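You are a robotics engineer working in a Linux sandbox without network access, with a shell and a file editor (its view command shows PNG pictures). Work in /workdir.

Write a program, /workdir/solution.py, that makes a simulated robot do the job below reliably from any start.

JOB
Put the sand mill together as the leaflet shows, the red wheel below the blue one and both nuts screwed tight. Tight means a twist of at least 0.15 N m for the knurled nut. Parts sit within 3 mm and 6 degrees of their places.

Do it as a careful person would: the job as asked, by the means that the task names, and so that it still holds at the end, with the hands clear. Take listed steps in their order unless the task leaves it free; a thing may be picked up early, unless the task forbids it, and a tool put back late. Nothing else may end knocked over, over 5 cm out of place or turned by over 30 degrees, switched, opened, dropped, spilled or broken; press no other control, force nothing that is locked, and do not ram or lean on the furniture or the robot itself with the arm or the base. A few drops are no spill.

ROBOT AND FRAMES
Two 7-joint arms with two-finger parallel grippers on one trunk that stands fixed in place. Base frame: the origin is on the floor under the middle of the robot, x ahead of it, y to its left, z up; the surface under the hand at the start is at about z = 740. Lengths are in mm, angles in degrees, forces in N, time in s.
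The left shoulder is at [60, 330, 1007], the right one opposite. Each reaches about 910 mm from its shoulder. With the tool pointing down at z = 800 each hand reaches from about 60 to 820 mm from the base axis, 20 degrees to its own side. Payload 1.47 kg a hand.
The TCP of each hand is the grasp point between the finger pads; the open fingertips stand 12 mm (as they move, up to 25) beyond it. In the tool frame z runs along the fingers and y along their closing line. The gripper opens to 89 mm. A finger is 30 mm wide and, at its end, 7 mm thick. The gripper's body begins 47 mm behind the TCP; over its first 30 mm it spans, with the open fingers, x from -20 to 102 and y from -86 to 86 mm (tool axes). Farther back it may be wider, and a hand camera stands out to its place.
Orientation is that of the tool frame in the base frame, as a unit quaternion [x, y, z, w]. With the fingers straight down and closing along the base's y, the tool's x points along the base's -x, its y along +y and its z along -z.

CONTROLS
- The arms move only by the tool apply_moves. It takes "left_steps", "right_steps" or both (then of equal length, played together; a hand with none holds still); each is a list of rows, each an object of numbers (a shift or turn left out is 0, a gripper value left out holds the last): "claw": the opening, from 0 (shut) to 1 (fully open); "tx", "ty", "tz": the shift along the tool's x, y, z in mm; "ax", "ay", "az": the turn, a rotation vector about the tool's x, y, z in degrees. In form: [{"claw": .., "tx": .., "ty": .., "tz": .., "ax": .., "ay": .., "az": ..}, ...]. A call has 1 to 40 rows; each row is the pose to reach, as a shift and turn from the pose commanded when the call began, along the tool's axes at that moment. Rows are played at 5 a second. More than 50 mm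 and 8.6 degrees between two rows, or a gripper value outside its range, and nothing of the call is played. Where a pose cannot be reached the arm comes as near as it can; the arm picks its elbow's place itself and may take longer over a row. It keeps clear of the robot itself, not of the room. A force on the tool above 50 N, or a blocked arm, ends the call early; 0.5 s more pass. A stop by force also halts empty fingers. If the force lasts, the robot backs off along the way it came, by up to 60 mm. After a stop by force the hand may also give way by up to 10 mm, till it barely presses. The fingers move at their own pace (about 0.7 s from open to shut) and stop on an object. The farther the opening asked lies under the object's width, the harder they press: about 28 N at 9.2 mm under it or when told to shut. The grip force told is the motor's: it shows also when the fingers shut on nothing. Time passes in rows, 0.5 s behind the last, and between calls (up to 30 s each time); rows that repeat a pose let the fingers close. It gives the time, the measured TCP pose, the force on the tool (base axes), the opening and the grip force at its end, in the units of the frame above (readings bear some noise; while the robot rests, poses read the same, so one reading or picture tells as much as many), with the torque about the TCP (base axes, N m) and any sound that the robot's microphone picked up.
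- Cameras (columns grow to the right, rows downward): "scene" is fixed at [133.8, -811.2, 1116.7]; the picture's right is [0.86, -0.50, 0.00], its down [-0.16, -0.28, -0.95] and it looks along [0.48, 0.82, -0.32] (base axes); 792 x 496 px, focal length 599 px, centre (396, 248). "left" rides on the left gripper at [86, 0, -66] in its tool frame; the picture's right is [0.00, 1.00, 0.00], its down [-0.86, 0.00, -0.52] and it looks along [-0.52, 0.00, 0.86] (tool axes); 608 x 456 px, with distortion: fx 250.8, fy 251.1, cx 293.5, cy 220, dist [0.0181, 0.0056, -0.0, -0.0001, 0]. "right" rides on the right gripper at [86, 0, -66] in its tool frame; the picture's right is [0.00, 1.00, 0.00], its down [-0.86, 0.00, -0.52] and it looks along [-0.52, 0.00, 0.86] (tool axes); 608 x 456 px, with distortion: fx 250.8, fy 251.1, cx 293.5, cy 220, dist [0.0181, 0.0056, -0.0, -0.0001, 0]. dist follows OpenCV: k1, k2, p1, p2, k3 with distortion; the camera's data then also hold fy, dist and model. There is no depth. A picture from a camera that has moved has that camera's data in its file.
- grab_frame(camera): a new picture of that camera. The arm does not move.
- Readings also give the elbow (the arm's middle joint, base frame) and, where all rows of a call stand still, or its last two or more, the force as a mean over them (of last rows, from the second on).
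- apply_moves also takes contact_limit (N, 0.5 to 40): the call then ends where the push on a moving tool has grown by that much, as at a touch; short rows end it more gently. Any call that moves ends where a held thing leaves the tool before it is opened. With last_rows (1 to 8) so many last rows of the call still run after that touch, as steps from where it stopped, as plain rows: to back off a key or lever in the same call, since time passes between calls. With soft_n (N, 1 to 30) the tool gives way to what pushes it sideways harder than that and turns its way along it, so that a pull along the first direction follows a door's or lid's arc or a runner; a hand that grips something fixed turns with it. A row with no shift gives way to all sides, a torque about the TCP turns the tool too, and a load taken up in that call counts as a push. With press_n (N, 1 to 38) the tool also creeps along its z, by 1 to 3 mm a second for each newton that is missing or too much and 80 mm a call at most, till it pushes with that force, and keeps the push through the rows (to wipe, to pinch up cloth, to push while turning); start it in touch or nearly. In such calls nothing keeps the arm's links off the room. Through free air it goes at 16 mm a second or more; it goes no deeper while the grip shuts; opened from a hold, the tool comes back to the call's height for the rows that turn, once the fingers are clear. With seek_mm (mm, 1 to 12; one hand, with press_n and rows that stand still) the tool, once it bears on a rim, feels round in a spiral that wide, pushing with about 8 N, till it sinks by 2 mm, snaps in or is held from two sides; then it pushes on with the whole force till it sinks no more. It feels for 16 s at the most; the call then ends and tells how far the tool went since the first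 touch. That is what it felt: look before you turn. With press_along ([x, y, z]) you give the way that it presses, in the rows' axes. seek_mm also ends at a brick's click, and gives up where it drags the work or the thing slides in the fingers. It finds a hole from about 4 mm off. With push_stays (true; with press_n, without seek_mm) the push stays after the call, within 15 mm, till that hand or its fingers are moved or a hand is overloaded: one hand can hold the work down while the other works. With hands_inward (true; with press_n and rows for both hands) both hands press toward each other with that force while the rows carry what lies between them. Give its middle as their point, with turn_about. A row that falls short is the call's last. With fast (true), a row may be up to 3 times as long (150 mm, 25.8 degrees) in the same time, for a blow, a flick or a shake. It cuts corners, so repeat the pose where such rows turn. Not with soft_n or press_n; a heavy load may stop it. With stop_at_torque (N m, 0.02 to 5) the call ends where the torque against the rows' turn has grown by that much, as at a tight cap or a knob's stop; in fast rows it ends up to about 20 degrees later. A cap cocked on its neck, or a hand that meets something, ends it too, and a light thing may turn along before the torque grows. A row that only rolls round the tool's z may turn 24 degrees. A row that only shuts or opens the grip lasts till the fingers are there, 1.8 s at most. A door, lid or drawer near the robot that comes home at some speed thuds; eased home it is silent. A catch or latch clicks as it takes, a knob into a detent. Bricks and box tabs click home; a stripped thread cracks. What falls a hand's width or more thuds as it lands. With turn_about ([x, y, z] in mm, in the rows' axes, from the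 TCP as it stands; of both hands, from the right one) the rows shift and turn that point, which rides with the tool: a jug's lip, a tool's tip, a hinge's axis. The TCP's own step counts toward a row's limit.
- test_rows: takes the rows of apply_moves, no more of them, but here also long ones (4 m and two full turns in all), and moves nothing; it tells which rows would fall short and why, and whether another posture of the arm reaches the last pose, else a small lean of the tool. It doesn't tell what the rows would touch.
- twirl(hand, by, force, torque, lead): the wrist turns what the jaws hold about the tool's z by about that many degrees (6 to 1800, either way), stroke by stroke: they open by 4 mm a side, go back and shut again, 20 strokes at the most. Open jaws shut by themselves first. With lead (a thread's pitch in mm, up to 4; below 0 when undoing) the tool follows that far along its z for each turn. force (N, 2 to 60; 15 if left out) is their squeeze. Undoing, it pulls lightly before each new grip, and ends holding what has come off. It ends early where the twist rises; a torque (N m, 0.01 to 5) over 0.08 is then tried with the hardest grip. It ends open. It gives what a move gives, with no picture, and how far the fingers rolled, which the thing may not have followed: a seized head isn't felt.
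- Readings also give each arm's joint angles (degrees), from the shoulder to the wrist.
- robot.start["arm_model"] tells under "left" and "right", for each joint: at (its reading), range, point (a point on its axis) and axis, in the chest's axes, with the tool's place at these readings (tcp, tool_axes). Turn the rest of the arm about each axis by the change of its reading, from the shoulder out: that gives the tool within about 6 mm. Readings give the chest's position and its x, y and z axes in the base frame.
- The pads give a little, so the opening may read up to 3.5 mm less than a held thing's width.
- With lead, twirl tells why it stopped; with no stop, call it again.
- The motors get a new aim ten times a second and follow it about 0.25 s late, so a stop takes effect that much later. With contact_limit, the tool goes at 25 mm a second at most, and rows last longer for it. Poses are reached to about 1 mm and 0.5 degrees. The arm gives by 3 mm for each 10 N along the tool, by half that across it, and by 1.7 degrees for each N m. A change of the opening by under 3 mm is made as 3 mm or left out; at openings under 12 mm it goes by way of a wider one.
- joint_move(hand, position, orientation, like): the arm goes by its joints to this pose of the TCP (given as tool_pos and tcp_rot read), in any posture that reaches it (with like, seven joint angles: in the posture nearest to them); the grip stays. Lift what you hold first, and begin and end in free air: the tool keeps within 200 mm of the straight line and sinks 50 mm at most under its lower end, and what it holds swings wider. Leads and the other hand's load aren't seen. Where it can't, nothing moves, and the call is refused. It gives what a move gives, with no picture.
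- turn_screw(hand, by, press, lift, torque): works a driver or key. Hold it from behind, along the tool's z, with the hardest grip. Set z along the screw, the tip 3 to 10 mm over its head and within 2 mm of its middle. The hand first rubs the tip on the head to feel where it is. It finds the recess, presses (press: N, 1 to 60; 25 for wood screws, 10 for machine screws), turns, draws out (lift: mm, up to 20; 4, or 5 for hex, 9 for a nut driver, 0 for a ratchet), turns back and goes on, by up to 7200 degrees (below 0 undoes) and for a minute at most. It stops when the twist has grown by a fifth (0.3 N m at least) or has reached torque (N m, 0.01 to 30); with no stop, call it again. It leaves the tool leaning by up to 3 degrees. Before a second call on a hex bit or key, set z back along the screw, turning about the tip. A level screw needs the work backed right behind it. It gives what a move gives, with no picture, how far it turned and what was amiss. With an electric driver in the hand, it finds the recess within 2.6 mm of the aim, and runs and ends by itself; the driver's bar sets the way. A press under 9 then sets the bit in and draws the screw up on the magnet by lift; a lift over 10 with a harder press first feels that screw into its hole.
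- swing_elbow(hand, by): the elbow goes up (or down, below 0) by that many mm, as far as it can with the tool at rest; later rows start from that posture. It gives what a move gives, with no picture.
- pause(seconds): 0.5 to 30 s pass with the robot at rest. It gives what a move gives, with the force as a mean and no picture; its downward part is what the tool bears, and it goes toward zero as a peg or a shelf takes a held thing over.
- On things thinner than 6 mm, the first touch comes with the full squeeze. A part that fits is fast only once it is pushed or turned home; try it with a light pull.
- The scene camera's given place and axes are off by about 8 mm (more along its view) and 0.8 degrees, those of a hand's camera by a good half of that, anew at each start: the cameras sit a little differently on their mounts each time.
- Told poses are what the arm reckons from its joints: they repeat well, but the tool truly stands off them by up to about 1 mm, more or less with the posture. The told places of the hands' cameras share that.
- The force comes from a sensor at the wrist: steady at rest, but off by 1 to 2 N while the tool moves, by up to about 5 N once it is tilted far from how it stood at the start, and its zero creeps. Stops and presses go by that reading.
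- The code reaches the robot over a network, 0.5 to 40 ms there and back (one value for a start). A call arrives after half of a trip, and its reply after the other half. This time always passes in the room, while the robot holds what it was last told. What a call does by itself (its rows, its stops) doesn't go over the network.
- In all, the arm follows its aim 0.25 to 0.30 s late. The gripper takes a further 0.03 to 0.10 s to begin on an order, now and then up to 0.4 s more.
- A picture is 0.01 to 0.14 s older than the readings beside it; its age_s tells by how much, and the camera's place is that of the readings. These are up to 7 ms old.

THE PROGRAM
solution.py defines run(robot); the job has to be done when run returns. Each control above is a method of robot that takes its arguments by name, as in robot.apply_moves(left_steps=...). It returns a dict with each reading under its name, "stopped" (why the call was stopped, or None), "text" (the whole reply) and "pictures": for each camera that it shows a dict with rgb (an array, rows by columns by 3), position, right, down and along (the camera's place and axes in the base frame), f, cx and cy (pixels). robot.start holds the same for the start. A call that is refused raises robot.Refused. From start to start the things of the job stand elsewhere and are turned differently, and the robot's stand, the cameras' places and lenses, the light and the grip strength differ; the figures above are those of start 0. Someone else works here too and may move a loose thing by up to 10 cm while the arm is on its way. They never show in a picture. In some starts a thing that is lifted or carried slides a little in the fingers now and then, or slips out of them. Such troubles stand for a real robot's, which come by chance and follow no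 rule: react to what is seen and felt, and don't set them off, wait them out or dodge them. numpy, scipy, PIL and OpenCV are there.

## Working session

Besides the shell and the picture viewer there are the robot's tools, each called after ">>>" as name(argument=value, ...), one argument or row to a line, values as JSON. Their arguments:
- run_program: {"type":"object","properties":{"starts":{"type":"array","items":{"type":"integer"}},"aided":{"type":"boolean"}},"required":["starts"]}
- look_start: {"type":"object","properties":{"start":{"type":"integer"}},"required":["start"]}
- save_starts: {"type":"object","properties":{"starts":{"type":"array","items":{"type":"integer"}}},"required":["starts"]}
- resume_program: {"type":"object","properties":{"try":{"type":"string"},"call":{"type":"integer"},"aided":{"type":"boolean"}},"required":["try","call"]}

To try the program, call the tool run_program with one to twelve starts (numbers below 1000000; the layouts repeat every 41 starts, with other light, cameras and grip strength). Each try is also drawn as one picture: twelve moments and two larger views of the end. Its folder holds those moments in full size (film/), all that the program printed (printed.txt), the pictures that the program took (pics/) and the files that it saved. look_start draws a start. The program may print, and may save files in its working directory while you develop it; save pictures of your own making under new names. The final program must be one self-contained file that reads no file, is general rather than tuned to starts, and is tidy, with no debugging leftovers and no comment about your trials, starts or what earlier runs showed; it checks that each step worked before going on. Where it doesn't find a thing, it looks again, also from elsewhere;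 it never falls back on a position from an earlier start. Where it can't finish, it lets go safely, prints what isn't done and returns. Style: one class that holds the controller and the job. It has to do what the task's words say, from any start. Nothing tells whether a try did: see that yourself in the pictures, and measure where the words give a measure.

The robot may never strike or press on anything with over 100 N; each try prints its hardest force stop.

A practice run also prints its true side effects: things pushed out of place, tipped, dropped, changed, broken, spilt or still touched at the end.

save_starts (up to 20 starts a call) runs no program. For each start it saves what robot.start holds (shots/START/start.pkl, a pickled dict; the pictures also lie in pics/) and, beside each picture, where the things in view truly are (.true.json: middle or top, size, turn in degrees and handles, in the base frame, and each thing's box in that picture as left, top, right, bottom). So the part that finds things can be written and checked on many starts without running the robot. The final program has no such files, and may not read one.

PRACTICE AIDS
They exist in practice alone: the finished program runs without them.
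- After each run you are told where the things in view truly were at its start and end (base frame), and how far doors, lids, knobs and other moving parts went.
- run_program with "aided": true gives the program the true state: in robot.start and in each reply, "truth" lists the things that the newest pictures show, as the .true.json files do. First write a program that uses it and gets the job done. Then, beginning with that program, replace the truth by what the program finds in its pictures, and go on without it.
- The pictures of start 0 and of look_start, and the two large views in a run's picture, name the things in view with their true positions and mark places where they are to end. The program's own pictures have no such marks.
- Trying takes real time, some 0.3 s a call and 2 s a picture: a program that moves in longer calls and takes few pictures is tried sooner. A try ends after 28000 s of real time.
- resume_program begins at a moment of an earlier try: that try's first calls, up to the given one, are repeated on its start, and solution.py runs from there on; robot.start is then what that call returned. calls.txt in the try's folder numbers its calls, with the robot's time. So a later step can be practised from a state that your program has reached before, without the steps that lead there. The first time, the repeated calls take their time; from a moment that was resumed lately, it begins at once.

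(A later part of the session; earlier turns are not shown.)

```bash
cd /workdir && cat src/30_parts.py src/40_plans.py
```

```text
# ---------------------------------------------------------------- the kit

RACK_SLOTS = (rot_z(-90), pose((0, 70, 0)) @ rot_z(-90))

STEPS = {  # in the leaflet's order: each part's seat in the mill's frame, and the parts that bear it
    "tub": (pose((0, -10.5, -5)), ()),
    "side 1": (pose((-41.5, -0.5, 0)), ()),
    "side 2": (pose((41.5, -0.5, 0)), ()),
    "red wheel": (pose((0, -30, 62)) @ rot_y(90), ("side 1", "side 2")),
    "blue wheel": (pose((0, 13, 122)) @ rot_y(90), ("side 1", "side 2")),
    "bridge": (pose((0, 17.5, 165)), ("side 1", "side 2")),
    "nut 1": (pose((-41.5, 36.5, 175)), ("bridge",)),
    "nut 2": (pose((41.5, 36.5, 175)), ("bridge",)),
    "funnel": (pose((0, 2.5, 161)), ("bridge",)),
    "sieve": (pose((0, 2.5, 214)), ("funnel",))}

SOUGHT = ("red wheel", "blue wheel", "tub", "bridge", "funnel", "sieve", "side 1", "side 2", "nut 1", "nut 2")  # the plainest first


def make_kind(colours, solids, rests=(EYE,), holds=(), twins=(EYE,), entry=0.0, period=360, ways=1, level=False, screwed=False):
    """A kind of part.

    It `rests` on the table in these ways, most often in the first; `holds` are grips on it; `twins` turn it into
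    itself; it goes `entry` deep into its seat. Its outline repeats after `period`, and may be mistaken in so many
    `ways`. A `level` part always stands upright, and a `screwed` one is seated by turning the upright tool.
    """
    form = shape(*solids)
    rests = [shifted(rest, -put(rest, form.centre) * (1, 1, 0) - UP * put(rest, form.edges[:, :3])[:, 2].min()) for rest in rests]
    return Record(colours=colours, form=form, rests=rests, holds=list(holds), twins=np.array(twins), entry=entry,
                  period=period, ways=ways, level=level, screwed=screwed, round=solids[0].span is None)


def pinches(at, width, leans, flips=(0,), cost=0.0, spare=9.0):
    """Grips across the y axis of the frame `at`, leaning about it, in which the pads reach down to its origin.

    The open jaws stand wider than the part by `spare`.
    """
    holds = []
    for lean in leans:
        inset = np.clip(lean * 8 / 30, -8, 8)
        rise = 7 * np.cos(np.radians(lean)) + (15 - abs(inset)) * abs(np.sin(np.radians(lean)))
        tool = at @ pose((0, 0, rise)) @ rot_y(lean) @ pose((-inset, 0, fingertip(width) - 7)) @ DOWN
        holds += [Record(tool=tool @ rot_z(flip), width=width, open=width + spare, cost=cost) for flip in flips]
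    return holds


def side_solids(at=EYE):
    def slot(y, top, bottom):
        return [(y + 7.5, top), (y + 3.5, top - 8), (y + 3.5, bottom), (y - 3.5, bottom), (y - 3.5, top - 8), (y - 7.5, top)]

    def tenon(front, rear):
        return [(front, 0), (front, -13), (front + 2, -15), (rear - 2, -15), (rear, -13), (rear, 0)]

    outline = ([(-53.5, 0)] + tenon(-42, -26) + tenon(8, 44) + [(53.5, 0), (53.5, 165)] + slot(13.5, 165, 119)
               + [(-11.5, 165), (-11.5, 80)] + slot(-29.5, 80, 59) + [(-53.5, 80)])
    return [solid([outline], (-6, 6), at @ rot_z(90) @ rot_x(90), creases=(0, 1)),
            turned((0, 165), (3, 165), (3, 185), (2, 186), (0, 186), at=at @ pose((0, 37, 0)))]


def make_kit():
    """The kinds of parts by name, and under "rack" both sides as they stand in it."""
    def height(z):
        return pose((0, 0, z))

    slots = [oblong(12.2, length, at=(x, y)) for x in (-41.5, 41.5) for y, length in ((25.5, 36.2), (-34.5, 16.2))]
    holes = [circle(3.4, (-41.5, 19), 16), circle(3.4, (41.5, 19), 16), circle(9.2, (0, -15))]
    half_wheel = [(0, 52), (3, 52), (3, 34.5), (4.4, 34.5), (8, 31), (8, 16), (27.8, 16), (27.8, 13.5), (26, 13.5)]
    painted, any_yaw, both = ("teal", "wood", "yellow", "orange"), spun(range(0, 360, 15)), (0, 180)
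    slight, steep = (0, -10, 10, -20, 20, -32, 32), (-45, 45, -60, 60)
    kit = {
        "base": make_kind(
            ("wood",), [solid([oblong(150, 155, 12.5), oblong(55.4, 55.4, at=(0, -10.5))] + slots, (-22, 0), creases=(1,)),
                        block((-52, -50, -22), (52, 50, -16)), block((-29, -40, -22), (29, 19, -5))],
            (EYE,), pinches(pose((0, 25.5, -9)) @ rot_z(90), 70.8, slight, both, spare=5.2), period=90, level=True),
        "rack": make_kind(painted, side_solids(RACK_SLOTS[0]) + side_solids(RACK_SLOTS[1]), ways=3, level=True),
        "side": make_kind(
            painted, side_solids(), (rot_y(90), rot_y(-90)),
            pinches(pose((0, 18, 138)) @ rot_z(90), 12, slight, both), entry=15, ways=2),
        "tub": make_kind(
            ("green",), [solid([oblong(54, 54, 5.5), oblong(49, 49, 3)], (1.2, 29.4), creases=(1,), rounded=True),
                         solid([oblong(49.5, 49.5, 3)], (0, 2.5))],
            (EYE, rot_y(90), rot_y(180)), pinches(height(10), 54, slight + steep), spun(range(0, 360, 90)), entry=5),
        "bridge": make_kind(
            ("orange",), [solid([oblong(110, 58, 7.3)] + holes, (0, 10), creases=(0, 1))], (EYE,),
            pinches(height(-3), 58, slight, both) + pinches(height(1.8), 58, slight, both, 1.0), entry=21, ways=2),
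        "nut": make_kind(
            ("black",), [turned((0, 0), (7.2, 0), (7.2, 3), (12.4, 3), (12.4, 13), (0, 13))], (EYE, rot_y(90), rot_y(180)),
            pinches(height(2), 25.5, slight), any_yaw, entry=11, screwed=True),
        "funnel": make_kind(
            ("yellow",), [turned((0, 0), (7.1, 0), (8.6, 2), (8.6, 14), (13.8, 14), (13.8, 18), (10.6, 18), (27.4, 48),
                                 (27.4, 62), (24.6, 62), (24.6, 49), (0, 14))],
            (EYE, rot_y(69), rot_y(180)), pinches(height(44), 55, slight + steep), any_yaw, entry=14),
        "sieve": make_kind(
            ("purple",), [turned((0, 0), (22.8, 0), (24.4, 9), (29, 9), (29, 21), (26, 21), (21, 3), (0, 3))], (EYE, rot_y(180)),
            pinches(height(10), 58, slight), any_yaw, entry=9)}
    rolls = spun(range(0, 360, 5))
    for colour, entry in (("red", 21), ("blue", 46)):
        kit[colour] = make_kind(
            (colour,), [turned(*half_wheel, *[(r, -z) for r, z in half_wheel[::-1]])], (rot_y(90),),
            pinches(frame((10.5, 0, 0), [(0, 1, 0), (0, 0, 1), (1, 0, 0)]), 32, (0,)), np.r_[rolls, rolls @ rot_x(180)],
            entry=entry, period=180, ways=3)
        edges = kit[colour].form.edges
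        edges[np.abs(edges[:, 2]) < 13.4, 12] *= 0.25  # between the discs, the outline depends on how the paddles stand
    paint = np.array([(0, y, z) for y in (-46, -20, -4, 24, 47) for z in (32, 58, 85, 112, 142) if y > -10 or z < 60])
    kit["side"].form.core = paint
    kit["rack"].form.core = np.vstack([put(slot, paint) for slot in RACK_SLOTS])
    kit["rack"].rests = [pose((0, -35, 22))]
    return kit


def make_fixtures():
    """The rack, the wheels' cradle and the bridge's stand, in the frame of the rack."""
    return [shape(block((-74, -38, -22), (85, 110, -16)), block((-62, -22, -22), (58, 92, -0.5))),
            shape(block((-260, -16, -22), (-100, 104, -16)), block((-250, 0, -22), (-110, 8, 23)), block((-250, 82, -22), (-110, 90, 23))),
            shape(block((-112, -570, -22), (-32, -345, -16)), block((-94, -557, -22), (-50, -513, 0)),
                  block((-107, -440, -22), (-37, -430, -4.5)), block((-107, -370, -22), (-37, -360, -4.5)))]


# ---------------------------------------------------------------- plans

LIFT = 20.0  # how far a part is lifted, beyond its entry, before it is carried


def standoff(T, seated):
    """Where the open hand waits, before it takes a part at this tool pose or after it has let go of it."""
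    return backed(T, 35 if seated else 55)


def spiral(radius):
    """Level shifts that wind outward to this radius and come back to the middle."""
    shares = np.linspace(0, 1, 36) ** 0.7
    return np.r_[radius * shares[:, None] * np.c_[np.cos(19 * shares), np.sin(19 * shares), 0 * shares], np.zeros((3, 3))]


def effort(arm, kind, T, holds, others, seated):
    """For each hold on a part at pose T: how hard it is for the arm (infinite if it can't be), and the part's easiest twin."""
    twins = T @ kind.twins
    tools = twins[:, None] @ np.array([hold.tool for hold in holds])
    tilt = angle_between(tools[..., :3, 2], -UP)
    cost = np.where(tilt < (4 if seated and kind.screwed else 72), (tilt / 35) ** 2 + [hold.cost for hold in holds], np.inf)
    for width, wide in {(hold.width, hold.open) for hold in holds}:
        for poses, opening, obstacles in ((tools, width, others), (tools, wide, others + [(kind.form, T)]),
                                          (standoff(tools, seated), wide, others),
                                          (shifted(tools, (kind.entry + LIFT) * UP), width, others)):
            live = np.isfinite(cost) & [hold.width == width for hold in holds]
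            if live.any():
                q, strain = inverse(arm, poses[live])
                gaps = room(arm, q, gripper(opening), obstacles)
                cramp = 0.3 * norm(np.maximum(1 - gaps / 6, 0)) + 0.2 * np.maximum(1 - gaps[:, PADS:].min(1) / 25, 0)
                cost[live] += np.where(gaps.min(1) > 0.7, strain / 2 + cramp, np.inf)
    return cost.min(0), twins[cost.argmin(0)]


def plan(arms, kind, start, seat, stops, others, held, whim):
    """The first leg of the easiest way for a part from pose `start` to its seat, if need be by way of stops on the table.

    With no seat, any stop is the goal. `whim` lets chance choose among ways that are nearly as easy.
    Returns the whole way's effort, the hand and the hold, the part's poses (as twins) at the leg's two ends and
    whether the leg ends in the seat; None if there is no way.
    """
    holds = kind.holds + ([held.hold] if held else [])
    poses = [start] + stops + ([] if seat is None else [seat])
    tables = [[effort(arms[hand], kind, T, holds, others, T is seat) for hand in HANDS] for T in poses]
    cost = np.array([[table[0] for table in row] for row in tables]) + whim * np.random.random((len(poses), 2, len(holds)))
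    if held:
        cost[:, :, -1] += np.where(np.arange(2) == HANDS.index(held.hand), 0, np.inf)
        cost[0, :, :-1], cost[0, HANDS.index(held.hand), -1] = np.inf, 0
    legs = (cost[:, None] + cost).reshape(len(poses), len(poses), -1) + 4
    if held:
        legs[1:, 1:, len(holds) - 1::len(holds)] = np.inf
    goals = range(1, len(poses)) if seat is None else [len(poses) - 1]
    total, before, _ = dijkstra(legs.min(2), indices=goals, return_predecessors=True, min_only=True)
    if np.isinf(total[0]):
        return None
    end = before[0]
    side, k = divmod(legs[0, end].argmin(), len(holds))
    return Record(effort=total[0], hand=HANDS[side], hold=holds[k], start=tables[0][side][1][k], end=tables[end][side][1][k],
                  seated=poses[end] is seat)


def table_grid(ground):
    """Points on the table, of which only the part within the outline `ground` is known."""
    grid = np.array([(x, y, TABLE) for x in np.arange(300, 800, 10.0) for y in np.arange(-400, 400, 10.0)])
    return grid, np.array([cv2.pointPolygonTest(ground, tuple(point[:2]), True) for point in grid])


def table_stops(kind, rests, ground, others):
    """Poses in which a part could be set down, on a few free places that both hands reach."""
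    grid, inside = table_grid(ground)
    gaps = np.minimum(clearance(grid + 4 * UP, others, 110.0), clearance(grid + 45 * UP, others, 110.0))
    worth = np.where((inside > 0) & (gaps > kind.form.radius + 12), gaps - 0.15 * norm((grid - (470, 0, TABLE)) * (1, 1.5, 0)), -np.inf)
    stops = []
    for _ in range(3):
        if np.isfinite(worth.max()):
            place = grid[worth.argmax()]
            worth[norm(grid - place) < 90] = -np.inf
            for rest in rests:
                yaws = (0,) if kind.round and abs(rest[2, 2]) > 0.99 else range(0, 360, 40) if kind.period == 360 else range(0, 180, 30)
                stops += [shifted(turn @ rest, place) for turn in spun(yaws)]
    return stops


def strain_at(arms, kit, bases):
    """How strained the arms would be over the highest seats that allow no lean, for each of these poses of the base."""
    def strain(hand, name):
        kind = kit[name.split()[0]]
        seats = shifted(bases @ STEPS[name][0], (kind.entry + LIFT + 15) * UP)
        return np.min([inverse(arms[hand], seats @ kind.holds[0].tool @ turn)[1] for turn in spun((0, 180))], 0)

    return np.max([strain("left", name) for name in ("side 1", "side 2")]
                  + [np.minimum(*(strain(hand, name) for hand in HANDS)) for name in ("nut 1", "nut 2")], 0)


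def lane(base, B, shift):
    """Points round the foot of the base all along a shift."""
    foot = put(B, np.c_[thinned(base.form.edges[:, :2], 12), np.full(len(thinned(base.form.edges[:, :2], 12)), -19)])
    return (foot + np.linspace(0, shift, int(norm(shift) / 25) + 2)[:, None]).reshape(-1, 3)


def workplace(arms, kit, B, ground, fixtures, loose):
    """The shortest shift of the base that brings all seats within reach and has fewest loose parts in its way, or None."""
    grid, inside = table_grid(ground)
    shifts = (grid - B[:3, 3]) * (1, 1, 0)
    shifts = shifts[(norm(shifts) < 200) & (inside > 20)]
    strain = strain_at(arms, kit, shifted(np.tile(B, (len(shifts), 1, 1)), shifts))
    cost = norm(shifts) + 60 * strain
    best = (np.inf, None)
    for k in np.argsort(cost):
        if cost[k] >= best[0]:
            break
        points = lane(kit["base"], B, shifts[k])
        start = min(clearance(lane(kit["base"], B, 0 * shifts[k]), fixtures).min() - 1, 8)
        if clearance(points, fixtures).min() > start:
            total = cost[k] + 40 * sum(clearance(points, [thing]).min() < 6 for thing in loose)
            best = min(best, (total, shifts[k]), key=lambda pair: pair[0])
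    return best[1]


def route(arm, start, q_start, goal, balls, obstacles, margin):
    """Poses that lead clear of everything to the goal: the shortest way by the joints over poses in free air, or None."""
    nodes = [start, goal]
    for end in (start, goal):
        inward = unit((arm.points[0] - end[:3, 3]) * (1, 1, 0))
        nodes += [shifted(end, up * UP + back * inward) for up in (40, 90, 150, 220, 300) for back in (0, 70, 170)]
        nodes += [backed(end, by) for by in (60, 130)]
    nodes += [pose((x, arm.side * y, 1150), (0, 0, yaw)) @ DOWN for x, y in ((350, 430), (400, 100)) for yaw in (-90, 90, 180)]
    nodes = np.array(nodes)
    q, strain = inverse(arm, nodes)
    if np.isinf(strain[1]):
        return None
    q[0], strain[0] = q_start, 0
    nodes, q = nodes[np.isfinite(strain)], q[np.isfinite(strain)]

    def free(q):
        """The tool's places, and its clearance from the things and its height over the table."""
        T = forward(arm, q)[0]
        return T[:, :3, 3], np.c_[room(arm, q, balls, obstacles).min(1), (placed(balls, T)[..., 2] - balls[:, 3]).min(1) - TABLE]

    ends, spare = free(q[:2])
    lengths = np.abs(q[:, None] - q) @ (1, 1, 1, 1, 0.6, 0.6, 0.3) + 6
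    clear = set()
    while True:
        total, before = dijkstra(lengths, indices=1, return_predecessors=True)
        if np.isinf(total[0]):
            return None
        path = [0]
        while path[-1] != 1:
            path.append(before[path[-1]])
        for a, b in (leg for leg in zip(path, path[1:]) if leg not in clear):
            places, gaps = free(sweep(arm, q[a], q[b]))
            need = np.minimum((spare - 2 + 0.3 * norm(places[:, None] - ends)[..., None]).min(1), (margin, 75))
            if (norm(places - np.linspace(places[0], places[-1], len(places))).max() > 150
                    or places[:, 2].min() < places[[0, -1], 2].min() - 35 or (gaps < need).any()):
                lengths[a, b] = lengths[b, a] = np.inf
                break
            clear.add((a, b))
        else:
            return nodes[path[1:]]
```

```bash
cd /workdir && sed -n 1,270p src/50_job.py
```

```text
# ---------------------------------------------------------------- the controller and the job

PARKED = (300, 500, 1090, -50)  # x, y, z and yaw of the left hand; the right hand's are mirrored
SURVEYS = (((400, 400, 1070, -20), (540, 400, 1070, -70), (620, 220, 1070, -40), (590, 110, 1070, 20), (420, 130, 1070, 0)),
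           ((340, 470, 1100, 70), (560, 500, 1060, 120), (630, 300, 1070, 180), (560, 30, 1070, 110), (350, 60, 1090, 150)))
LEAD_IN = 5.0  # how far a nut sinks over its stud before the thread takes
PITCH = 1.0
TIGHT = 0.25  # N m
OFFSETS = np.pad(np.r_[[(0, 0)], circle(1.8, count=5)], ((0, 0), (0, 1)))  # where a part is tried, round about its seat
PATIENCE = 12  # so many setbacks are borne


def require(condition, trouble):
    if not condition:
        raise RuntimeError(trouble)


class SandMill:
    def __init__(self, robot):
        self.robot = robot
        self.state = dict(robot.start)
        self.kit = make_kit()
        self.arms = {hand: make_arm(robot.start, hand) for hand in HANDS}
        self.aim = {hand: self.tool(hand) for hand in HANDS}
        self.fix = {hand: np.zeros(6) for hand in HANDS}
        self.fixtures = [(shape(block((200, -900, TABLE), (1200, 900, 1010))), EYE)]  # until the table has been seen
        self.ground = None
        self.poses = {}
        self.seated = []
        self.held = None
        self.setbacks = 0

    def kind(self, name):
        return self.kit[name.split()[0]]

    def seat(self, name):
        return self.poses["base"] @ STEPS[name][0]

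    def obstacles(self, *left_out):
        return self.fixtures + [(self.kind(name).form, T) for name, T in self.poses.items() if name not in left_out]

    def set_mill(self, T):
        self.poses["base"] = pose((*T[:2, 3], self.poses["base"][2, 3]), (0, 0, yaw_of(T)))
        self.poses.update({name: self.seat(name) for name in self.seated})

    # ------------------------------------------------------------ moving

    def call(self, control, **arguments):
        self.state.update(getattr(self.robot, control)(**arguments))
        log_call(self, control, arguments)  # dev
        held = self.held
        if held and self.opening(held.hand) < held.hold.width - 8:
            self.held, self.aim = None, {hand: self.tool(hand) for hand in HANDS}
            raise RuntimeError(f"the {held.name} has slipped out of the fingers")
        return self.state["stopped"]

    def tool(self, hand):
        return pose(self.state[hand + "_tool_pos"], Rotation.from_quat(self.state[hand + "_tcp_rot"]).as_rotvec(degrees=True))

    def opening(self, hand):
        return float(np.clip(round(self.state[hand + "_grip_width"]), 0, FULLY_OPEN))

    def spot(self, hand, x, y, z, yaw):
        side = self.arms[hand].side
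        return pose((x, side * y, z), (0, 0, side * yaw)) @ DOWN

    def play(self, hand, poses, opening=None, **options):
        """Leads a hand through the poses, one a row. Returns why it was stopped, if it was."""
        steps = inv(self.aim[hand]) @ np.array(poses)
        rows = [dict(zip(("tx", "ty", "tz", "ax", "ay", "az"), map(float, values))) for values in np.c_[steps[:, :3, 3], turn_of(steps)]]
        if opening is not None:
            rows[0]["claw"] = float(np.clip(opening / FULLY_OPEN, 0, 1))
        stopped = self.call("apply_moves", **{hand + "_steps": rows}, **options)
        self.aim[hand] = poses[-1]
        log_miss(self, hand)  # dev
        if stopped or "press_n" in options or norm((self.tool(hand) - self.aim[hand])[:3, 3]) > 1.3:
            self.aim[hand] = self.tool(hand)
        snap(self)  # dev
        return stopped

    def move(self, hand, goal, reach=12.0, **options):
        return self.play(hand, line(self.aim[hand], goal, reach), **options)

    def press(self, hand, poses, force):
        """Leads a hand through the poses while it presses straight down."""
        self.play(hand, poses, press_n=force, press_along=(-self.aim[hand][2, :3]).tolist())

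    def jaws(self, hand, opening):
        self.play(hand, [self.aim[hand]] * 2, opening)

    def swing(self, hand, goal):
        """Goes straight by the joints to a pose, into the posture that the plans are made for."""
        q = inverse(self.arms[hand], goal[None])[0][0]
        stopped = self.call("joint_move", hand=hand, position=goal[:3, 3].tolist(),
                            orientation=Rotation.from_matrix(goal[:3, :3]).as_quat().tolist(), like=q.tolist())
        self.aim[hand] = self.tool(hand) if stopped else goal
        log_miss(self, hand)  # dev
        require(not stopped, stopped)

    def go(self, hand, goal):
        """Takes a hand, with what it holds, round all things to a pose."""
        balls = gripper(self.opening(hand))
        if self.held and self.held.hand == hand:
            cloud = put(inv(self.held.hold.tool), self.kind(self.held.name).form.cloud)
            balls = np.vstack([balls, np.c_[cloud, np.ones(len(cloud))]])
        for margin in (20, 9, 3):
            stops = route(self.arms[hand], self.aim[hand], self.state[hand + "_joint angles"], goal, balls, self.obstacles(), margin)
            if stops is not None:
                for stop in stops:
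                    self.swing(hand, stop)
                return
        raise RuntimeError(f"the {hand} hand has no free way")

    def park(self, hand):
        if norm((self.aim[hand] - self.spot(hand, *PARKED))[:3, 3]) > 10:
            self.go(hand, self.spot(hand, *PARKED))

    def travel(self, hand, goal):
        """Like go, once the other hand has made way."""
        self.park(HANDS[hand == HANDS[0]])
        self.go(hand, goal)

    def wake(self):
        for hand in HANDS:
            self.move(hand, shifted(self.aim[hand], UP * max(1100 - self.aim[hand][2, 3], 0)), 30, opening=FULLY_OPEN)
            self.swing(hand, self.spot(hand, *PARKED))

    # ------------------------------------------------------------ looking

    def look(self, hand):
        picture = self.robot.grab_frame(camera=hand)["pictures"][hand]
        view = make_view(picture, hand, self.tool(hand)[:3, 3], self.opening(hand), self.fix[hand])
        log_view(self, picture, view)  # dev
        return view

    def free_hands(self):
        return [hand for hand in HANDS if not (self.held and self.held.hand == hand)]

    def survey(self, stops):
        """Pictures of the whole table."""
        views = []
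        for hand in self.free_hands():
            for stop in stops:
                self.travel(hand, self.spot(hand, *stop))
                views.append(self.look(hand))
        return views

    def study(self, hand, point, away, leans=(0, -20, 20)):
        """Pictures of a point from up to three sides, with the tool so far away."""
        poses = np.array([pose(point, (0, 0, yaw)) @ rot_y(lean) @ pose((0, 0, away)) @ DOWN for lean in leans for yaw in range(0, 360, 20)])
        q, strain = inverse(self.arms[hand], poses)
        usable = (strain < 0.6) & (room(self.arms[hand], q, gripper(self.opening(hand)), self.obstacles()).min(1) > 20)
        poses, rolls, views = poses[usable], q[usable, 6], []
        if len(poses):
            for k in sorted({np.abs(rolls - roll).argmin() for roll in (-120, 0, 120)}, key=lambda k: -self.arms[hand].side * rolls[k]):
                self.travel(hand, poses[k])
                views.append(self.look(hand))
        return views

    def adjust(self, hand, views, guesses, stages):
        """Finds how a hand's camera sits on its mount. Of several guesses at the things in view, the best one is returned."""
        views = [view for view in views if view.hand == hand]
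        self.fix[hand], poses, share = max((calibrate(guess, views, self.fix[hand], stages) for guess in guesses), key=lambda found: found[2])
        for view in views:
            set_camera(view, self.fix[hand])
        log("adjust", hand, self.fix[hand], p6(poses[0]), share)  # dev
        return poses

    def find_scene(self, views):
        """Finds the base, the rack with the sides and the leaflet, and sets the cameras right by them. Tells if it did."""
        base, rack = self.kit["base"], self.kit["rack"]
        B, sure = search(base, views, [])
        log("found base", sure)  # dev
        if sure < 0.15:
            return False
        for hand in HANDS:
            B, = self.adjust(hand, views, [[(base, B @ turn)] for turn in spun((0, 90, 180, 270))], (20,) + COARSE + FINE)
        R, sure = search(rack, views, [(base.form, B)])
        log("found rack", sure)  # dev
        if sure < 0.25:
            return False
        for hand in HANDS:
            B, R = self.adjust(hand, views, [[(base, B), (rack, R)]], FINE)
        fixtures = [(form, R) for form in make_fixtures()]
        leaflet = find_leaflet(views, fixtures + [(base.form, B), (rack.form, R)])
        if leaflet:
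            self.fixtures = fixtures + [leaflet]
            self.poses = {"base": B, "side 1": R @ RACK_SLOTS[0], "side 2": R @ RACK_SLOTS[1]}
        return bool(leaflet)

    def find_parts(self, views, supports):
        """Seeks the parts whose places aren't known, at rest at about these heights over the table. Tells if all are known."""
        for name in SOUGHT:
            if name not in self.poses and not (self.held and self.held.name == name):
                T, sure = max((search(self.kind(name), views, self.obstacles(), TABLE + support) for support in supports), key=lambda found: found[1])
                log("found", name, T is not None and p6(T), sure)  # dev
                if sure > 0.35:
                    self.poses[name] = T
        return len(self.poses) + bool(self.held) > len(STEPS)

    def explore(self):
        views = []
        for stops in SURVEYS:
            views += self.survey(stops)
            if (self.poses or self.find_scene(views)) and self.find_parts(views, (0, 18)):
                break
        require(self.poses, "the base, the sides or the leaflet can't be made out")
        self.ground = cv2.convexHull(np.vstack([put(T, form.cloud)[:, :2] for form, T in self.obstacles()]).astype(np.float32))
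        for hand in HANDS[::-1]:
            views += self.study(hand, self.poses["base"][:3, 3], 105)
            self.poses["base"], = self.adjust(hand, views, [[(self.kit["base"], self.poses["base"])]], FINE)

    def sight_mill(self, views, hiding=()):
        """Sets the mill's pose to what the views show. Tells whether it shows near where it was."""
        start = self.poses["base"]
        pairs = [(name, view, self.obstacles(name) + list(hiding)) for name in ["base"] + self.seated for view in views]

        def sights(x):
            moved = start @ pose(x[:3], x[3:]) @ inv(start)
            return [(self.kind(name), moved @ self.poses[name], view, view.pose, others) for name, view, others in pairs]

        x, share = fit(sights, (5, 5, 0.3, 0.05, 0.05, 3), FINE)
        if share < 0.8:
            x, share = max((x, share), fit(sights, (15, 15, 0.3, 0.05, 0.05, 10), COARSE + FINE), key=lambda found: found[1])
        log("  mill", x, share)  # dev
        if share > 0.55:
            self.set_mill(start @ pose(x[:3], x[3:]))
        return share > 0.55

    def sight_seat(self, name, view, hiding):
        """The pose of a part's seat, going by the parts that bear it."""
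        require(self.sight_mill([view], hiding), "the mill isn't where it was")
        seat, shifts = self.seat(name), []
        for bearer in STEPS[name][1]:
            T, share = refine(self.kind(bearer), self.poses[bearer], [view], self.obstacles(bearer) + hiding, SEATED, FINE)
            log("  bearer", bearer, (T @ inv(self.poses[bearer]) @ seat - seat)[:3, 3], share)  # dev
            if share > 0.6:
                shifts.append((T @ inv(self.poses[bearer]) @ seat - seat)[:3, 3])
        return shifted(seat, np.mean(shifts or [0], 0))

    def sight_grip(self, view):
        """Sets the hold to how the part sits between the pads in a view. Returns the part's shape and pose."""
        kind, hold = self.kind(self.held.name), self.held.hold
        T, share = follow(kind, view.tool @ inv(hold.tool), [view], [], GRIPPED, SLID, view.tool)
        log("  grip", p6(inv(view.tool) @ T @ hold.tool), share)  # dev
        hold.tool = inv(T) @ view.tool
        return kind.form, T

    def sight_seated(self, name, views):
        """Tells whether a part shows in its seat; if not, its pose is set to where it seems to be."""
        kind, seat = self.kind(name), self.seat(name)
        T, share = follow(kind, seat, views, self.obstacles(name), SEATED, LOOSE)
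        shift = norm(middle_of(kind, T) - middle_of(kind, seat))
        turn = angle_between(T[:3, 2], seat[:3, 2]) if kind.round else norm(turn_of(T @ inv(seat)))
        log("  placed", name, middle_of(kind, T) - middle_of(kind, seat), turn, share)  # dev
        sits = share > 0.5 and shift < 3 and turn < 5
        self.poses[name] = seat if sits else T
        return sits

    def confirm(self, name, hand):
        """Makes sure that the part just put in sits in its seat: at a glance, or else from several sides."""
        views = [self.look(hand)]
        if not (self.sight_mill(views) and self.sight_seated(name, views)):
            views = self.study(hand, middle_of(self.kind(name), self.seat(name)), 110)
            require(self.sight_mill(views), "the mill isn't where it was")
            if not self.sight_seated(name, views):
                self.seated.remove(name)
                raise RuntimeError(f"the {name} doesn't sit right")

    def find_mill(self, views):
```

```bash
cd /workdir && sed -n 270,540p src/50_job.py; cat build.sh; cat dev/devrun.py; cat dev/lib.py; cat dev/t_fing.py
```

```text
    def find_mill(self, views):
        """Finds the mill anew, wherever it stands."""
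        base, before = self.kit["base"], self.poses["base"]
        B, _ = search(base, views, self.fixtures)
        if B is not None:
            near = showing(base, B, views, self.fixtures)
            self.set_mill(max((refine(base, B @ turn, near, [], FLAT) for turn in spun((0, 90, 180, 270))), key=lambda found: found[1])[0])
            if self.sight_mill(near):
                return True
        self.set_mill(before)
        return False

    def review(self):
        """Looks over the table again, till the mill and all loose parts are found."""
        views = []
        for stops in SURVEYS:
            views += self.survey(stops)
            if not (self.sight_mill(showing(self.kit["base"], self.poses["base"], views, self.fixtures)) or self.find_mill(views)):
                continue
            for name in [name for name in self.poses if name in STEPS and name not in self.seated]:
                kind, T = self.kind(name), self.poses.pop(name)
                near = showing(kind, T, views, self.obstacles())
                T, share = refine(kind, T, near, self.obstacles(), NEAR, FINE)
                log("review", name, share, sureness(kind, T, share, near, self.obstacles()))  # dev
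                if not near or (share > 0.6 and sureness(kind, T, share, near, self.obstacles()) > 0.2):
                    self.poses[name] = T
            if self.find_parts(views, (0, 18)):
                return
        self.find_parts(views, range(20, 220, 25))

    # ------------------------------------------------------------ handling

    def way_for(self, name, aside=()):
        """The next leg of a part's way to its seat, or to a free place away from the shapes `aside`."""
        kind, others = self.kind(name), self.obstacles(name)
        start = self.aim[self.held.hand] @ inv(self.held.hold.tool) if self.held else self.poses[name]
        whim = min(self.setbacks, 3)
        leg = None if aside else plan(self.arms, kind, start, self.seat(name), [], others, self.held, whim)
        for rests in (kind.rests[:1], kind.rests):
            if leg is None or leg.effort > 16:
                stops = table_stops(kind, rests, self.ground, others + list(aside))
                leg = plan(self.arms, kind, start, None if aside else self.seat(name), stops, others, self.held, whim)
        require(leg, f"no hand can bring the {name} to its seat")
        log("plan", name, leg.hand, leg.effort, p6(leg.start @ leg.hold.tool), p6(leg.end @ leg.hold.tool), leg.seated)  # dev
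        return leg

    def grasp(self, name, leg):
        """Shuts a hand on a part. Tells if it did; it doesn't if the part shows too far from where the leg begins."""
        hand, hold = leg.hand, leg.hold
        self.jaws(hand, hold.open)
        self.travel(hand, standoff(leg.start @ hold.tool, False))
        T, share = follow(self.kind(name), leg.start, [self.look(hand)], self.obstacles(name), NEAR, NEAR)
        log("  sight", p6(T)[:3] - p6(leg.start)[:3], turn_of(T @ inv(leg.start)), share)  # dev
        require(share > 0.55, f"the {name} isn't where it was")
        self.poses[name] = T
        if norm((T - leg.start)[:3, 3]) > 6:
            return False
        self.move(hand, standoff(T @ hold.tool, False))
        require(not self.move(hand, T @ hold.tool, 30, contact_limit=6), f"something is in the way of the {name}")
        self.jaws(hand, hold.width - 11)
        if abs(self.state[hand + "_grip_width"] - hold.width) > 3:
            self.let_go(hand, hold)
            raise RuntimeError(f"the {name} isn't between the pads")
        return True

    def let_go(self, hand, hold):
        self.jaws(hand, hold.open)
        self.draw_back(hand)

    def draw_back(self, hand):
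        goal = standoff(self.aim[hand], True)
        for _ in range(2):
            if norm((goal - self.aim[hand])[:3, 3]) > 2:
                self.move(hand, goal)

    def take(self, name, leg):
        if self.grasp(name, leg):
            self.held = Record(name=name, hand=leg.hand, hold=Record(**vars(leg.hold)))
            del self.poses[name]
            stopped = self.move(leg.hand, raised(self.aim[leg.hand], self.kind(name).entry + LIFT))
            require(not stopped, stopped)
            self.sight_grip(self.look(leg.hand))

    def release(self, T):
        """Lets go of the held part, which has the pose T."""
        held, self.held = self.held, None
        self.poses[held.name] = T
        self.let_go(held.hand, held.hold)

    def set_down(self, leg):
        hand, hold = leg.hand, self.held.hold
        self.travel(hand, raised(leg.end @ hold.tool, LIFT))
        self.sight_grip(self.look(hand))
        self.move(hand, raised(leg.end @ hold.tool, 8))
        self.move(hand, raised(leg.end @ hold.tool, -4), 3, contact_limit=4)
        require((self.tool(hand) - leg.end @ hold.tool)[2, 3] < 4, f"something lies where the {self.held.name} was to be set down")
        self.release(leg.end)

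    def line_up(self, twin):
        """Brings the held part by sight to just over its seat. Returns the seat; None if the part has slid in the fingers."""
        name, hand, hold = self.held.name, self.held.hand, self.held.hold
        before = hold.tool
        for _ in range(4):
            view = self.look(hand)
            seat = self.sight_seat(name, view, [self.sight_grip(view)]) @ twin
            if apart(before, hold.tool) > 3:
                return None
            over = raised(seat @ hold.tool, self.kind(name).entry + 7)
            miss = (view.tool - over)[:3, 3]
            log("  off", -miss, turn_of(over @ inv(view.tool)))  # dev
            if norm(miss) < 2:
                return seat
            self.move(hand, raised(over, max(miss[2], 0) * (norm(miss * LEVEL) > 5)))
        raise RuntimeError(f"the {name} can't be lined up with its seat")

    def lower(self, seat):
        """Lowers the held part into a seat, a nut till its thread takes. Tells if it got there."""
        hand, kind = self.held.hand, self.kind(self.held.name)
        home = raised(seat @ self.held.hold.tool, (kind.entry - LEAD_IN) * kind.screwed)
        for height in (5, 3.5, 2):
            lag = (self.aim[hand] - self.tool(hand))[:3, 3] * LEVEL
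            self.move(hand, shifted(seat @ self.held.hold.tool, lag + (kind.entry + height) * UP))
            log("  lag", (self.tool(hand) - home)[:2, 3])  # dev
        self.move(hand, raised(self.aim[hand], (home - self.aim[hand])[2, 3] - 4), 3, contact_limit=6)
        log("  short", (self.tool(hand) - home)[:3, 3])  # dev
        if (self.tool(hand) - home)[2, 3] > 2.2:
            self.press(hand, [shifted(self.aim[hand], step) for step in spiral(2.5)], 6)
            log("  short", (self.tool(hand) - home)[:3, 3])  # dev
        return (self.tool(hand) - home)[2, 3] < 2.2

    def twirl(self, hand, way, **options):
        """Turns a nut on (way 1) or off (way -1) till that ends by itself. Returns why it did, and the turns made."""
        turns = 0
        for _ in range(5):
            stopped = self.call("twirl", hand=hand, by=1800 * way, lead=PITCH * way, **options)
            self.aim[hand] = self.tool(hand)
            turns += abs(self.state["fingers rolled"]) / 360
            if stopped:
                break
        return stopped or "", turns

    def screw(self):
        """Screws the held nut tight. If it jams before it is down, or takes no thread, it is undone and held again."""
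        hand, hold = self.held.hand, self.held.hold
        stopped, turns = self.twirl(hand, 1, force=15, torque=TIGHT)
        log("  turns", turns, stopped)  # dev
        if "torque asked for" in stopped and turns * PITCH > 0.6 * (self.kit["nut"].entry - LEAD_IN):
            return True
        self.twirl(hand, -1, force=40)
        self.jaws(hand, hold.width - 11)
        return False

    def mount(self, leg):
        """Puts the held part into its seat."""
        name, hand, hold = self.held.name, self.held.hand, self.held.hold
        kind, twin = self.kind(name), inv(self.seat(name)) @ leg.end
        self.travel(hand, raised(leg.end @ hold.tool, kind.entry + LIFT))
        for offset in OFFSETS:
            seat = self.line_up(twin)
            if seat is None:
                return
            over = self.aim[hand]
            if self.lower(shifted(seat, offset)) and (not kind.screwed or self.screw()):
                self.seated.append(name)
                self.release(seat)
                return self.confirm(name, hand)
            self.move(hand, raised(self.aim[hand], (over - self.aim[hand])[2, 3] + 4))
        raise RuntimeError(f"the {name} doesn't go home")

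    def fetch_base(self):
        """Draws the base nearer if its seats lie out of reach; what lies in its way is first put aside. Tells if it had to."""
        base, B = self.kit["base"], self.poses["base"]
        if strain_at(self.arms, self.kit, B[None])[0] < 1:
            return False
        loose = {name: (self.kind(name).form, T) for name, T in self.poses.items() if name != "base"}
        shift = workplace(self.arms, self.kit, B, self.ground, self.fixtures, loose.values())
        require(shift is not None, "there is no place for the base within reach")
        log("shift", shift)  # dev
        for name, thing in loose.items():
            if clearance(lane(base, B, shift), [thing]).min() < 6:
                aside = [(base.form, shifted(B, share * shift)) for share in (0.5, 1)]
                self.take(name, self.way_for(name, aside))
                if self.held:
                    self.set_down(self.way_for(name, aside))
                return True
        leg = plan(self.arms, base, B, None, [shifted(B, shift)], self.obstacles("base"), None, min(self.setbacks, 3))
        require(leg, "no hand reaches the base")
        if self.grasp("base", leg):
            start = self.aim[leg.hand]
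            self.move(leg.hand, shifted(start, shift + UP), 8, contact_limit=20)
            self.set_mill(shifted(self.poses["base"], (self.aim[leg.hand] - start)[:3, 3]))
            self.let_go(leg.hand, leg.hold)
            require(self.sight_mill([self.look(leg.hand)]), "the base hasn't followed the hand")
        return True

    # ------------------------------------------------------------ the job

    def inspect(self):
        """Looks at the finished mill from several sides; a part that shows out of its seat counts as loose again."""
        point = put(self.poses["base"], (0, 0, 130))
        hand = min(HANDS, key=lambda hand: norm(point - self.arms[hand].points[0]))
        views = self.study(hand, point, 170, (50, -50, 35, -35))
        require(self.sight_mill(views), "the mill isn't where it was")
        self.seated = [name for name in STEPS if self.sight_seated(name, views)]
        require(len(self.seated) == len(STEPS), "a part has come out of its seat")

    def advance(self):
        """Does the next thing that is to be done. Tells whether there is more that can be done."""
        if len(self.seated) == len(STEPS):
            self.inspect()
        if len(self.seated) == len(STEPS) or self.seated != list(STEPS)[:len(self.seated)]:
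            return False
        if self.ground is None:
            self.wake()
            self.explore()
        elif self.held:
            leg = self.way_for(self.held.name)
            self.mount(leg) if leg.seated else self.set_down(leg)
        elif self.seated or not self.fetch_base():
            name = list(STEPS)[len(self.seated)]
            require(name in self.poses, f"the {name} can't be found")
            self.take(name, self.way_for(name))
        return True

    def recover(self):
        """Gets the hands clear after a setback and looks at everything anew."""
        for hand in self.free_hands():
            if self.aim[hand][2, 3] < 1050:
                self.draw_back(hand)
        if self.ground is not None:
            self.review()

    def attempt(self, *actions):
        """Does the actions in turn till one meets with trouble. Returns the last one's result, or None after trouble."""
        try:
            return [action() for action in actions][-1]
        except (RuntimeError, self.robot.Refused) as trouble:
            print("Setback:", trouble)
            log("SETBACK", trouble)  # dev
            self.setbacks += 1

    def put_away(self):
        self.set_down(self.way_for(self.held.name, self.obstacles()))

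    def build(self):
        more = True
        for _ in range(12 * len(STEPS)):
            more = self.attempt(self.advance) if more else self.attempt(self.recover, self.advance)
            if more is False or self.setbacks >= PATIENCE:
                break
        for _ in range(3):
            if self.held:
                self.attempt(self.put_away)
        for hand in HANDS:
            self.attempt(partial(self.park, hand))
        missing = [name for name in STEPS if name not in self.seated]
        print("Not in place: " + ", ".join(missing) if missing else "The sand mill is built, and both nuts are tight.")


def run(robot):
    SandMill(robot).build()
#!/bin/bash
# build.sh [final] : concatenates src into solution.py; "final" strips the lines marked "# dev"
cd /workdir
if [ "$1" = final ]; then cat src/*.py | grep -v '# dev$' > solution.py
else cat src/*.py dev/devrun.py $1 > solution.py; fi
python -c "import ast;ast.parse(open('/workdir/solution.py').read())" && wc -l solution.py

# ================= dev helpers
import pickle as _pickle, time as _time, traceback as _tb
np.set_printoptions(precision=2, suppress=True, linewidth=220)
import copy as _copy
def _cp(h): return h and dict(name=h.name, hand=h.hand, tool=h.hold.tool.copy(), width=h.hold.width)
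_LOG = []
_PICS = []
def log(*a):
    _LOG.append(" ".join(str(round(x, 2)) if isinstance(x, float) else str(x) for x in a))
def p6(T):
    return np.r_[T[:3, 3], turn_of(T)]
def log_call(s, control, a):
    s.ncall = getattr(s, "ncall", 0) + 1
    h = a.get("hand") or ("left" if "left_steps" in a else "right")
    st = s.state
    opts = {k: v for k, v in a.items() if k not in ("left_steps", "right_steps", "hand", "position", "orientation", "like")}
    log(f"  #{s.ncall} {st['time_s']}s cpu{_time.process_time():.0f} {control} {h[0]} n{len(a.get(h + '_steps', ()))} {opts or ''} pos{st[h + '_tool_pos']} q{np.round(st[h + '_joint angles']).astype(int).tolist()}",
        f"F{st[h + '_ft_force']} M{st[h + '_ft_torque']} w{st[h + '_grip_width']}/{st[h + '_finger_force']}", st["stopped"] or "")
    extra = [l for l in st["text"].split("\n") if not l.startswith(("left_", "right_", "time_s", "chest", "left joints allow", "right joints allow"))]
    if extra: log("     TEXT", extra)
_SNAP = {}
def snap(s):
    _SNAP[s.ncall] = _copy.deepcopy(dict(poses=s.poses, seated=s.seated, held=s.held, fix=s.fix, aim=s.aim, ground=s.ground, state={k: v for k, v in s.state.items() if k != "pictures"}))
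def restore(s, run, call):
    d = _pickle.load(open(f"/workdir/runs/{run}/dev.pkl", "rb"))
    vars(s).update(d["snap"][call]); s.fixtures = d["fixtures"]; s.ncall = call
def log_miss(s, h):
    snap(s)
    D = s.tool(h) @ inv(s.aim[h])
    _LOG[-1] += f" miss{(s.tool(h) - s.aim[h])[:3, 3]}{turn_of(D)}"
def log_view(s, picture, view):
    s.ncall = getattr(s, "ncall", 0) + 1
    snap(s); view.n = len(_PICS); view.call = s.ncall
    meta = {k: v for k, v in picture.items() if k != "rgb"}
    _PICS.append(dict(meta=meta, hand=view.hand, opening=view.opening, fix=s.fix[view.hand], call=s.ncall, aim=s.aim[view.hand].copy(), tool=s.tool(view.hand),
                      poses=dict(s.poses), seated=list(s.seated), held=_cp(s.held)))
    log(f"  #{s.ncall} look {view.hand} v{view.n} view-aim", (view.tool - s.aim[view.hand])[:3, 3], turn_of(view.tool @ inv(s.aim[view.hand])))
def dev_main(mill):
    mill.build()
RESUME = None
def run(robot):
    if RESUME:
        robot.start.update({k: v for k, v in _pickle.load(open(f"/workdir/runs/{RESUME[0]}/dev.pkl", "rb"))["start"].items() if k not in robot.start})
    mill = SandMill(robot)
    if RESUME: restore(mill, *RESUME)
    try:
        dev_main(mill)
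    except BaseException:
        log(_tb.format_exc()); print(_tb.format_exc()[-600:])
    finally:
        open("log.txt", "w").write("\n".join(_LOG) + "\n")
        _pickle.dump(dict(pics=_PICS, start={k: v for k, v in robot.start.items() if k != "pictures"}, fix=mill.fix,
                          poses=mill.poses, snap=_SNAP, fixtures=mill.fixtures), open("dev.pkl", "wb"))
        print("t", mill.state["time_s"], "cpu", round(_time.process_time()), "pics", len(_PICS))
import sys,pickle,glob,time,json,os
sys.path.insert(0,'/workdir/dev'); sys.path.insert(0,'/workdir')
for _f in sorted(glob.glob('/workdir/src/*.py')): exec(compile(open(_f).read(),_f,'exec'))
np.set_printoptions(precision=2,suppress=True,linewidth=200)
def draw(view,items,sc=3,crop=None,size=None,others=()):
    es=[contour(f,T,view,others) for f,T in items]
    if crop is None:
        P=np.vstack([e.pixels for e in es]+[project(view,put(items[0][1],items[0][0].centre))[None]]); c=(P.min(0)+P.max(0))/2; h=max(np.ptp(P,axis=0).max()/2+10,20)
        crop=(c[0]-h,c[1]-h,c[0]+h,c[1]+h)
    if size: sc=size/(crop[2]-crop[0])
    M=np.array([[sc,0,-crop[0]*sc],[0,sc,-crop[1]*sc]])
    im=cv2.warpAffine(np.clip(view.rgb,0,255).astype(np.uint8),M,(int(round((crop[2]-crop[0])*sc)),int(round((crop[3]-crop[1])*sc))),flags=cv2.INTER_CUBIC)
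    for e in es:
        for p,o in zip(e.pixels,e.outline): cv2.circle(im,tuple(np.round((p-crop[:2])*sc*8).astype(int)),9,(255,0,255) if o else (0,255,255),-1,cv2.LINE_AA,3)
    return im
def tile(ims,out,cols=3):
    w=max(i.shape[1] for i in ims);h=max(i.shape[0] for i in ims); o=np.zeros((h*((len(ims)+cols-1)//cols),w*cols,3),np.uint8)
    for k,m in enumerate(ims): o[(k//cols)*h:(k//cols)*h+m.shape[0],(k%cols)*w:(k%cols)*w+m.shape[1]]=m
    cv2.imwrite(out,o[...,::-1])

def load(run):
    d=pickle.load(open(f'/workdir/runs/{run}/dev.pkl','rb')); V=[]
    files=sorted(f for f in glob.glob(f'/workdir/runs/{run}/pics/*.png') if not os.path.basename(f).startswith('000'))
    bycall={int(os.path.basename(f).split('_')[0]):f for f in files}
    d['files']=[bycall.get(p['call']) for p in d['pics']] if all(p['call'] in bycall for p in d['pics']) else files[-len(d['pics']):]
    def view(i,fix=None):
        p=d['pics'][i]; v=make_view(dict(p['meta'],rgb=cv2.imread(d['files'][i])[...,::-1]),p['hand'],p['tool'][:3,3],p['opening'],p['fix'] if fix is None else fix); v.n=i; return v
    d['view']=view
    return d

VERB=os.environ.get('V')
def log(*a):
    if VERB: print(*a)
def p6(T): return np.r_[T[:3,3],turn_of(T)]
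from lib import *
def fingers(P):
    y,tip=FULLY_OPEN/2,fingertip(FULLY_OPEN)
    parts=[((-P[0],y+P[1],tip-40),(P[0],y+3,tip+P[2])),((-15,y+2,tip-40),(15,y+P[3],tip+P[4])),((-15,y+2,tip-40),(15,y+P[5],tip-17))]
    form=shape(*[block(a,b,at) for a,b in parts for at in (EYE,rot_z(180))])
    form.edges=form.edges[form.edges[:,2]>tip-32]
    return Record(colours=('black',),form=form)
if __name__=='__main__':
  data=[]
  for r in sorted(glob.glob('/workdir/runs/02[01]_*')):
    d=load(os.path.basename(r))
    for h in HANDS:
        data.append((r[14:],h,d['fix'][h],[d['view'](i,d['fix'][h]) for i,p in enumerate(d['pics'][:10]) if p['hand']==h][:3]))
  P=np.array([14,0,-0.5,7,0,9.])
  for it in range(3):
    k=fingers(P); rows=[]; D=[]
    for r,h,fix,V in data:
        V=[Record(**{**vars(v),'free':np.ones_like(v.free)}) for v in V]
        def sights(x): return [(k,v.tool,v,v.told@pose(fix[:3]+x,fix[3:]),[]) for v in V]
        x,share=fit(sights,(3,3,3),(4,)+FINE); D.append(np.r_[x,share])
        for v in V:
            cam=v.told@pose(fix[:3]+x,fix[3:]); m=match(k,v.tool,Record(**{**vars(v),'pose':cam}),[],1.5)
            res=np.sum((m.goal-project(v,put(v.tool,m.points),cam))*m.normal,1)
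            rows.append(np.c_[m.points,res])
    R=np.vstack(rows); R[:,1]=np.abs(R[:,1]); D=np.array(D); print('shift mean',D.mean(0),'sd',D.std(0))
    if it==0:
      keys=np.round(R[:,:3]/(6,1,6))
      for key in np.unique(keys,axis=0):
        s=(keys==key).all(1)
        if s.sum()>60: print(R[s,:3].mean(0),s.sum(),round(np.median(R[s,3]),2),round(np.percentile(R[s,3],75)-np.percentile(R[s,3],25),2))
    break
  v=data[0][3][0]; v=Record(**{**vars(v),'free':np.ones_like(v.free)}); v.pose=v.told@pose(data[0][2][:3]+D[0,:3],data[0][2][3:])
  c=project(v,put(v.tool,(0,-48,0))); tile([draw(v,[(k.form,v.tool)],6,(c[0]-70,c[1]-60,c[0]+50,c[1]+90))],'/workdir/v/a.png',1)
```

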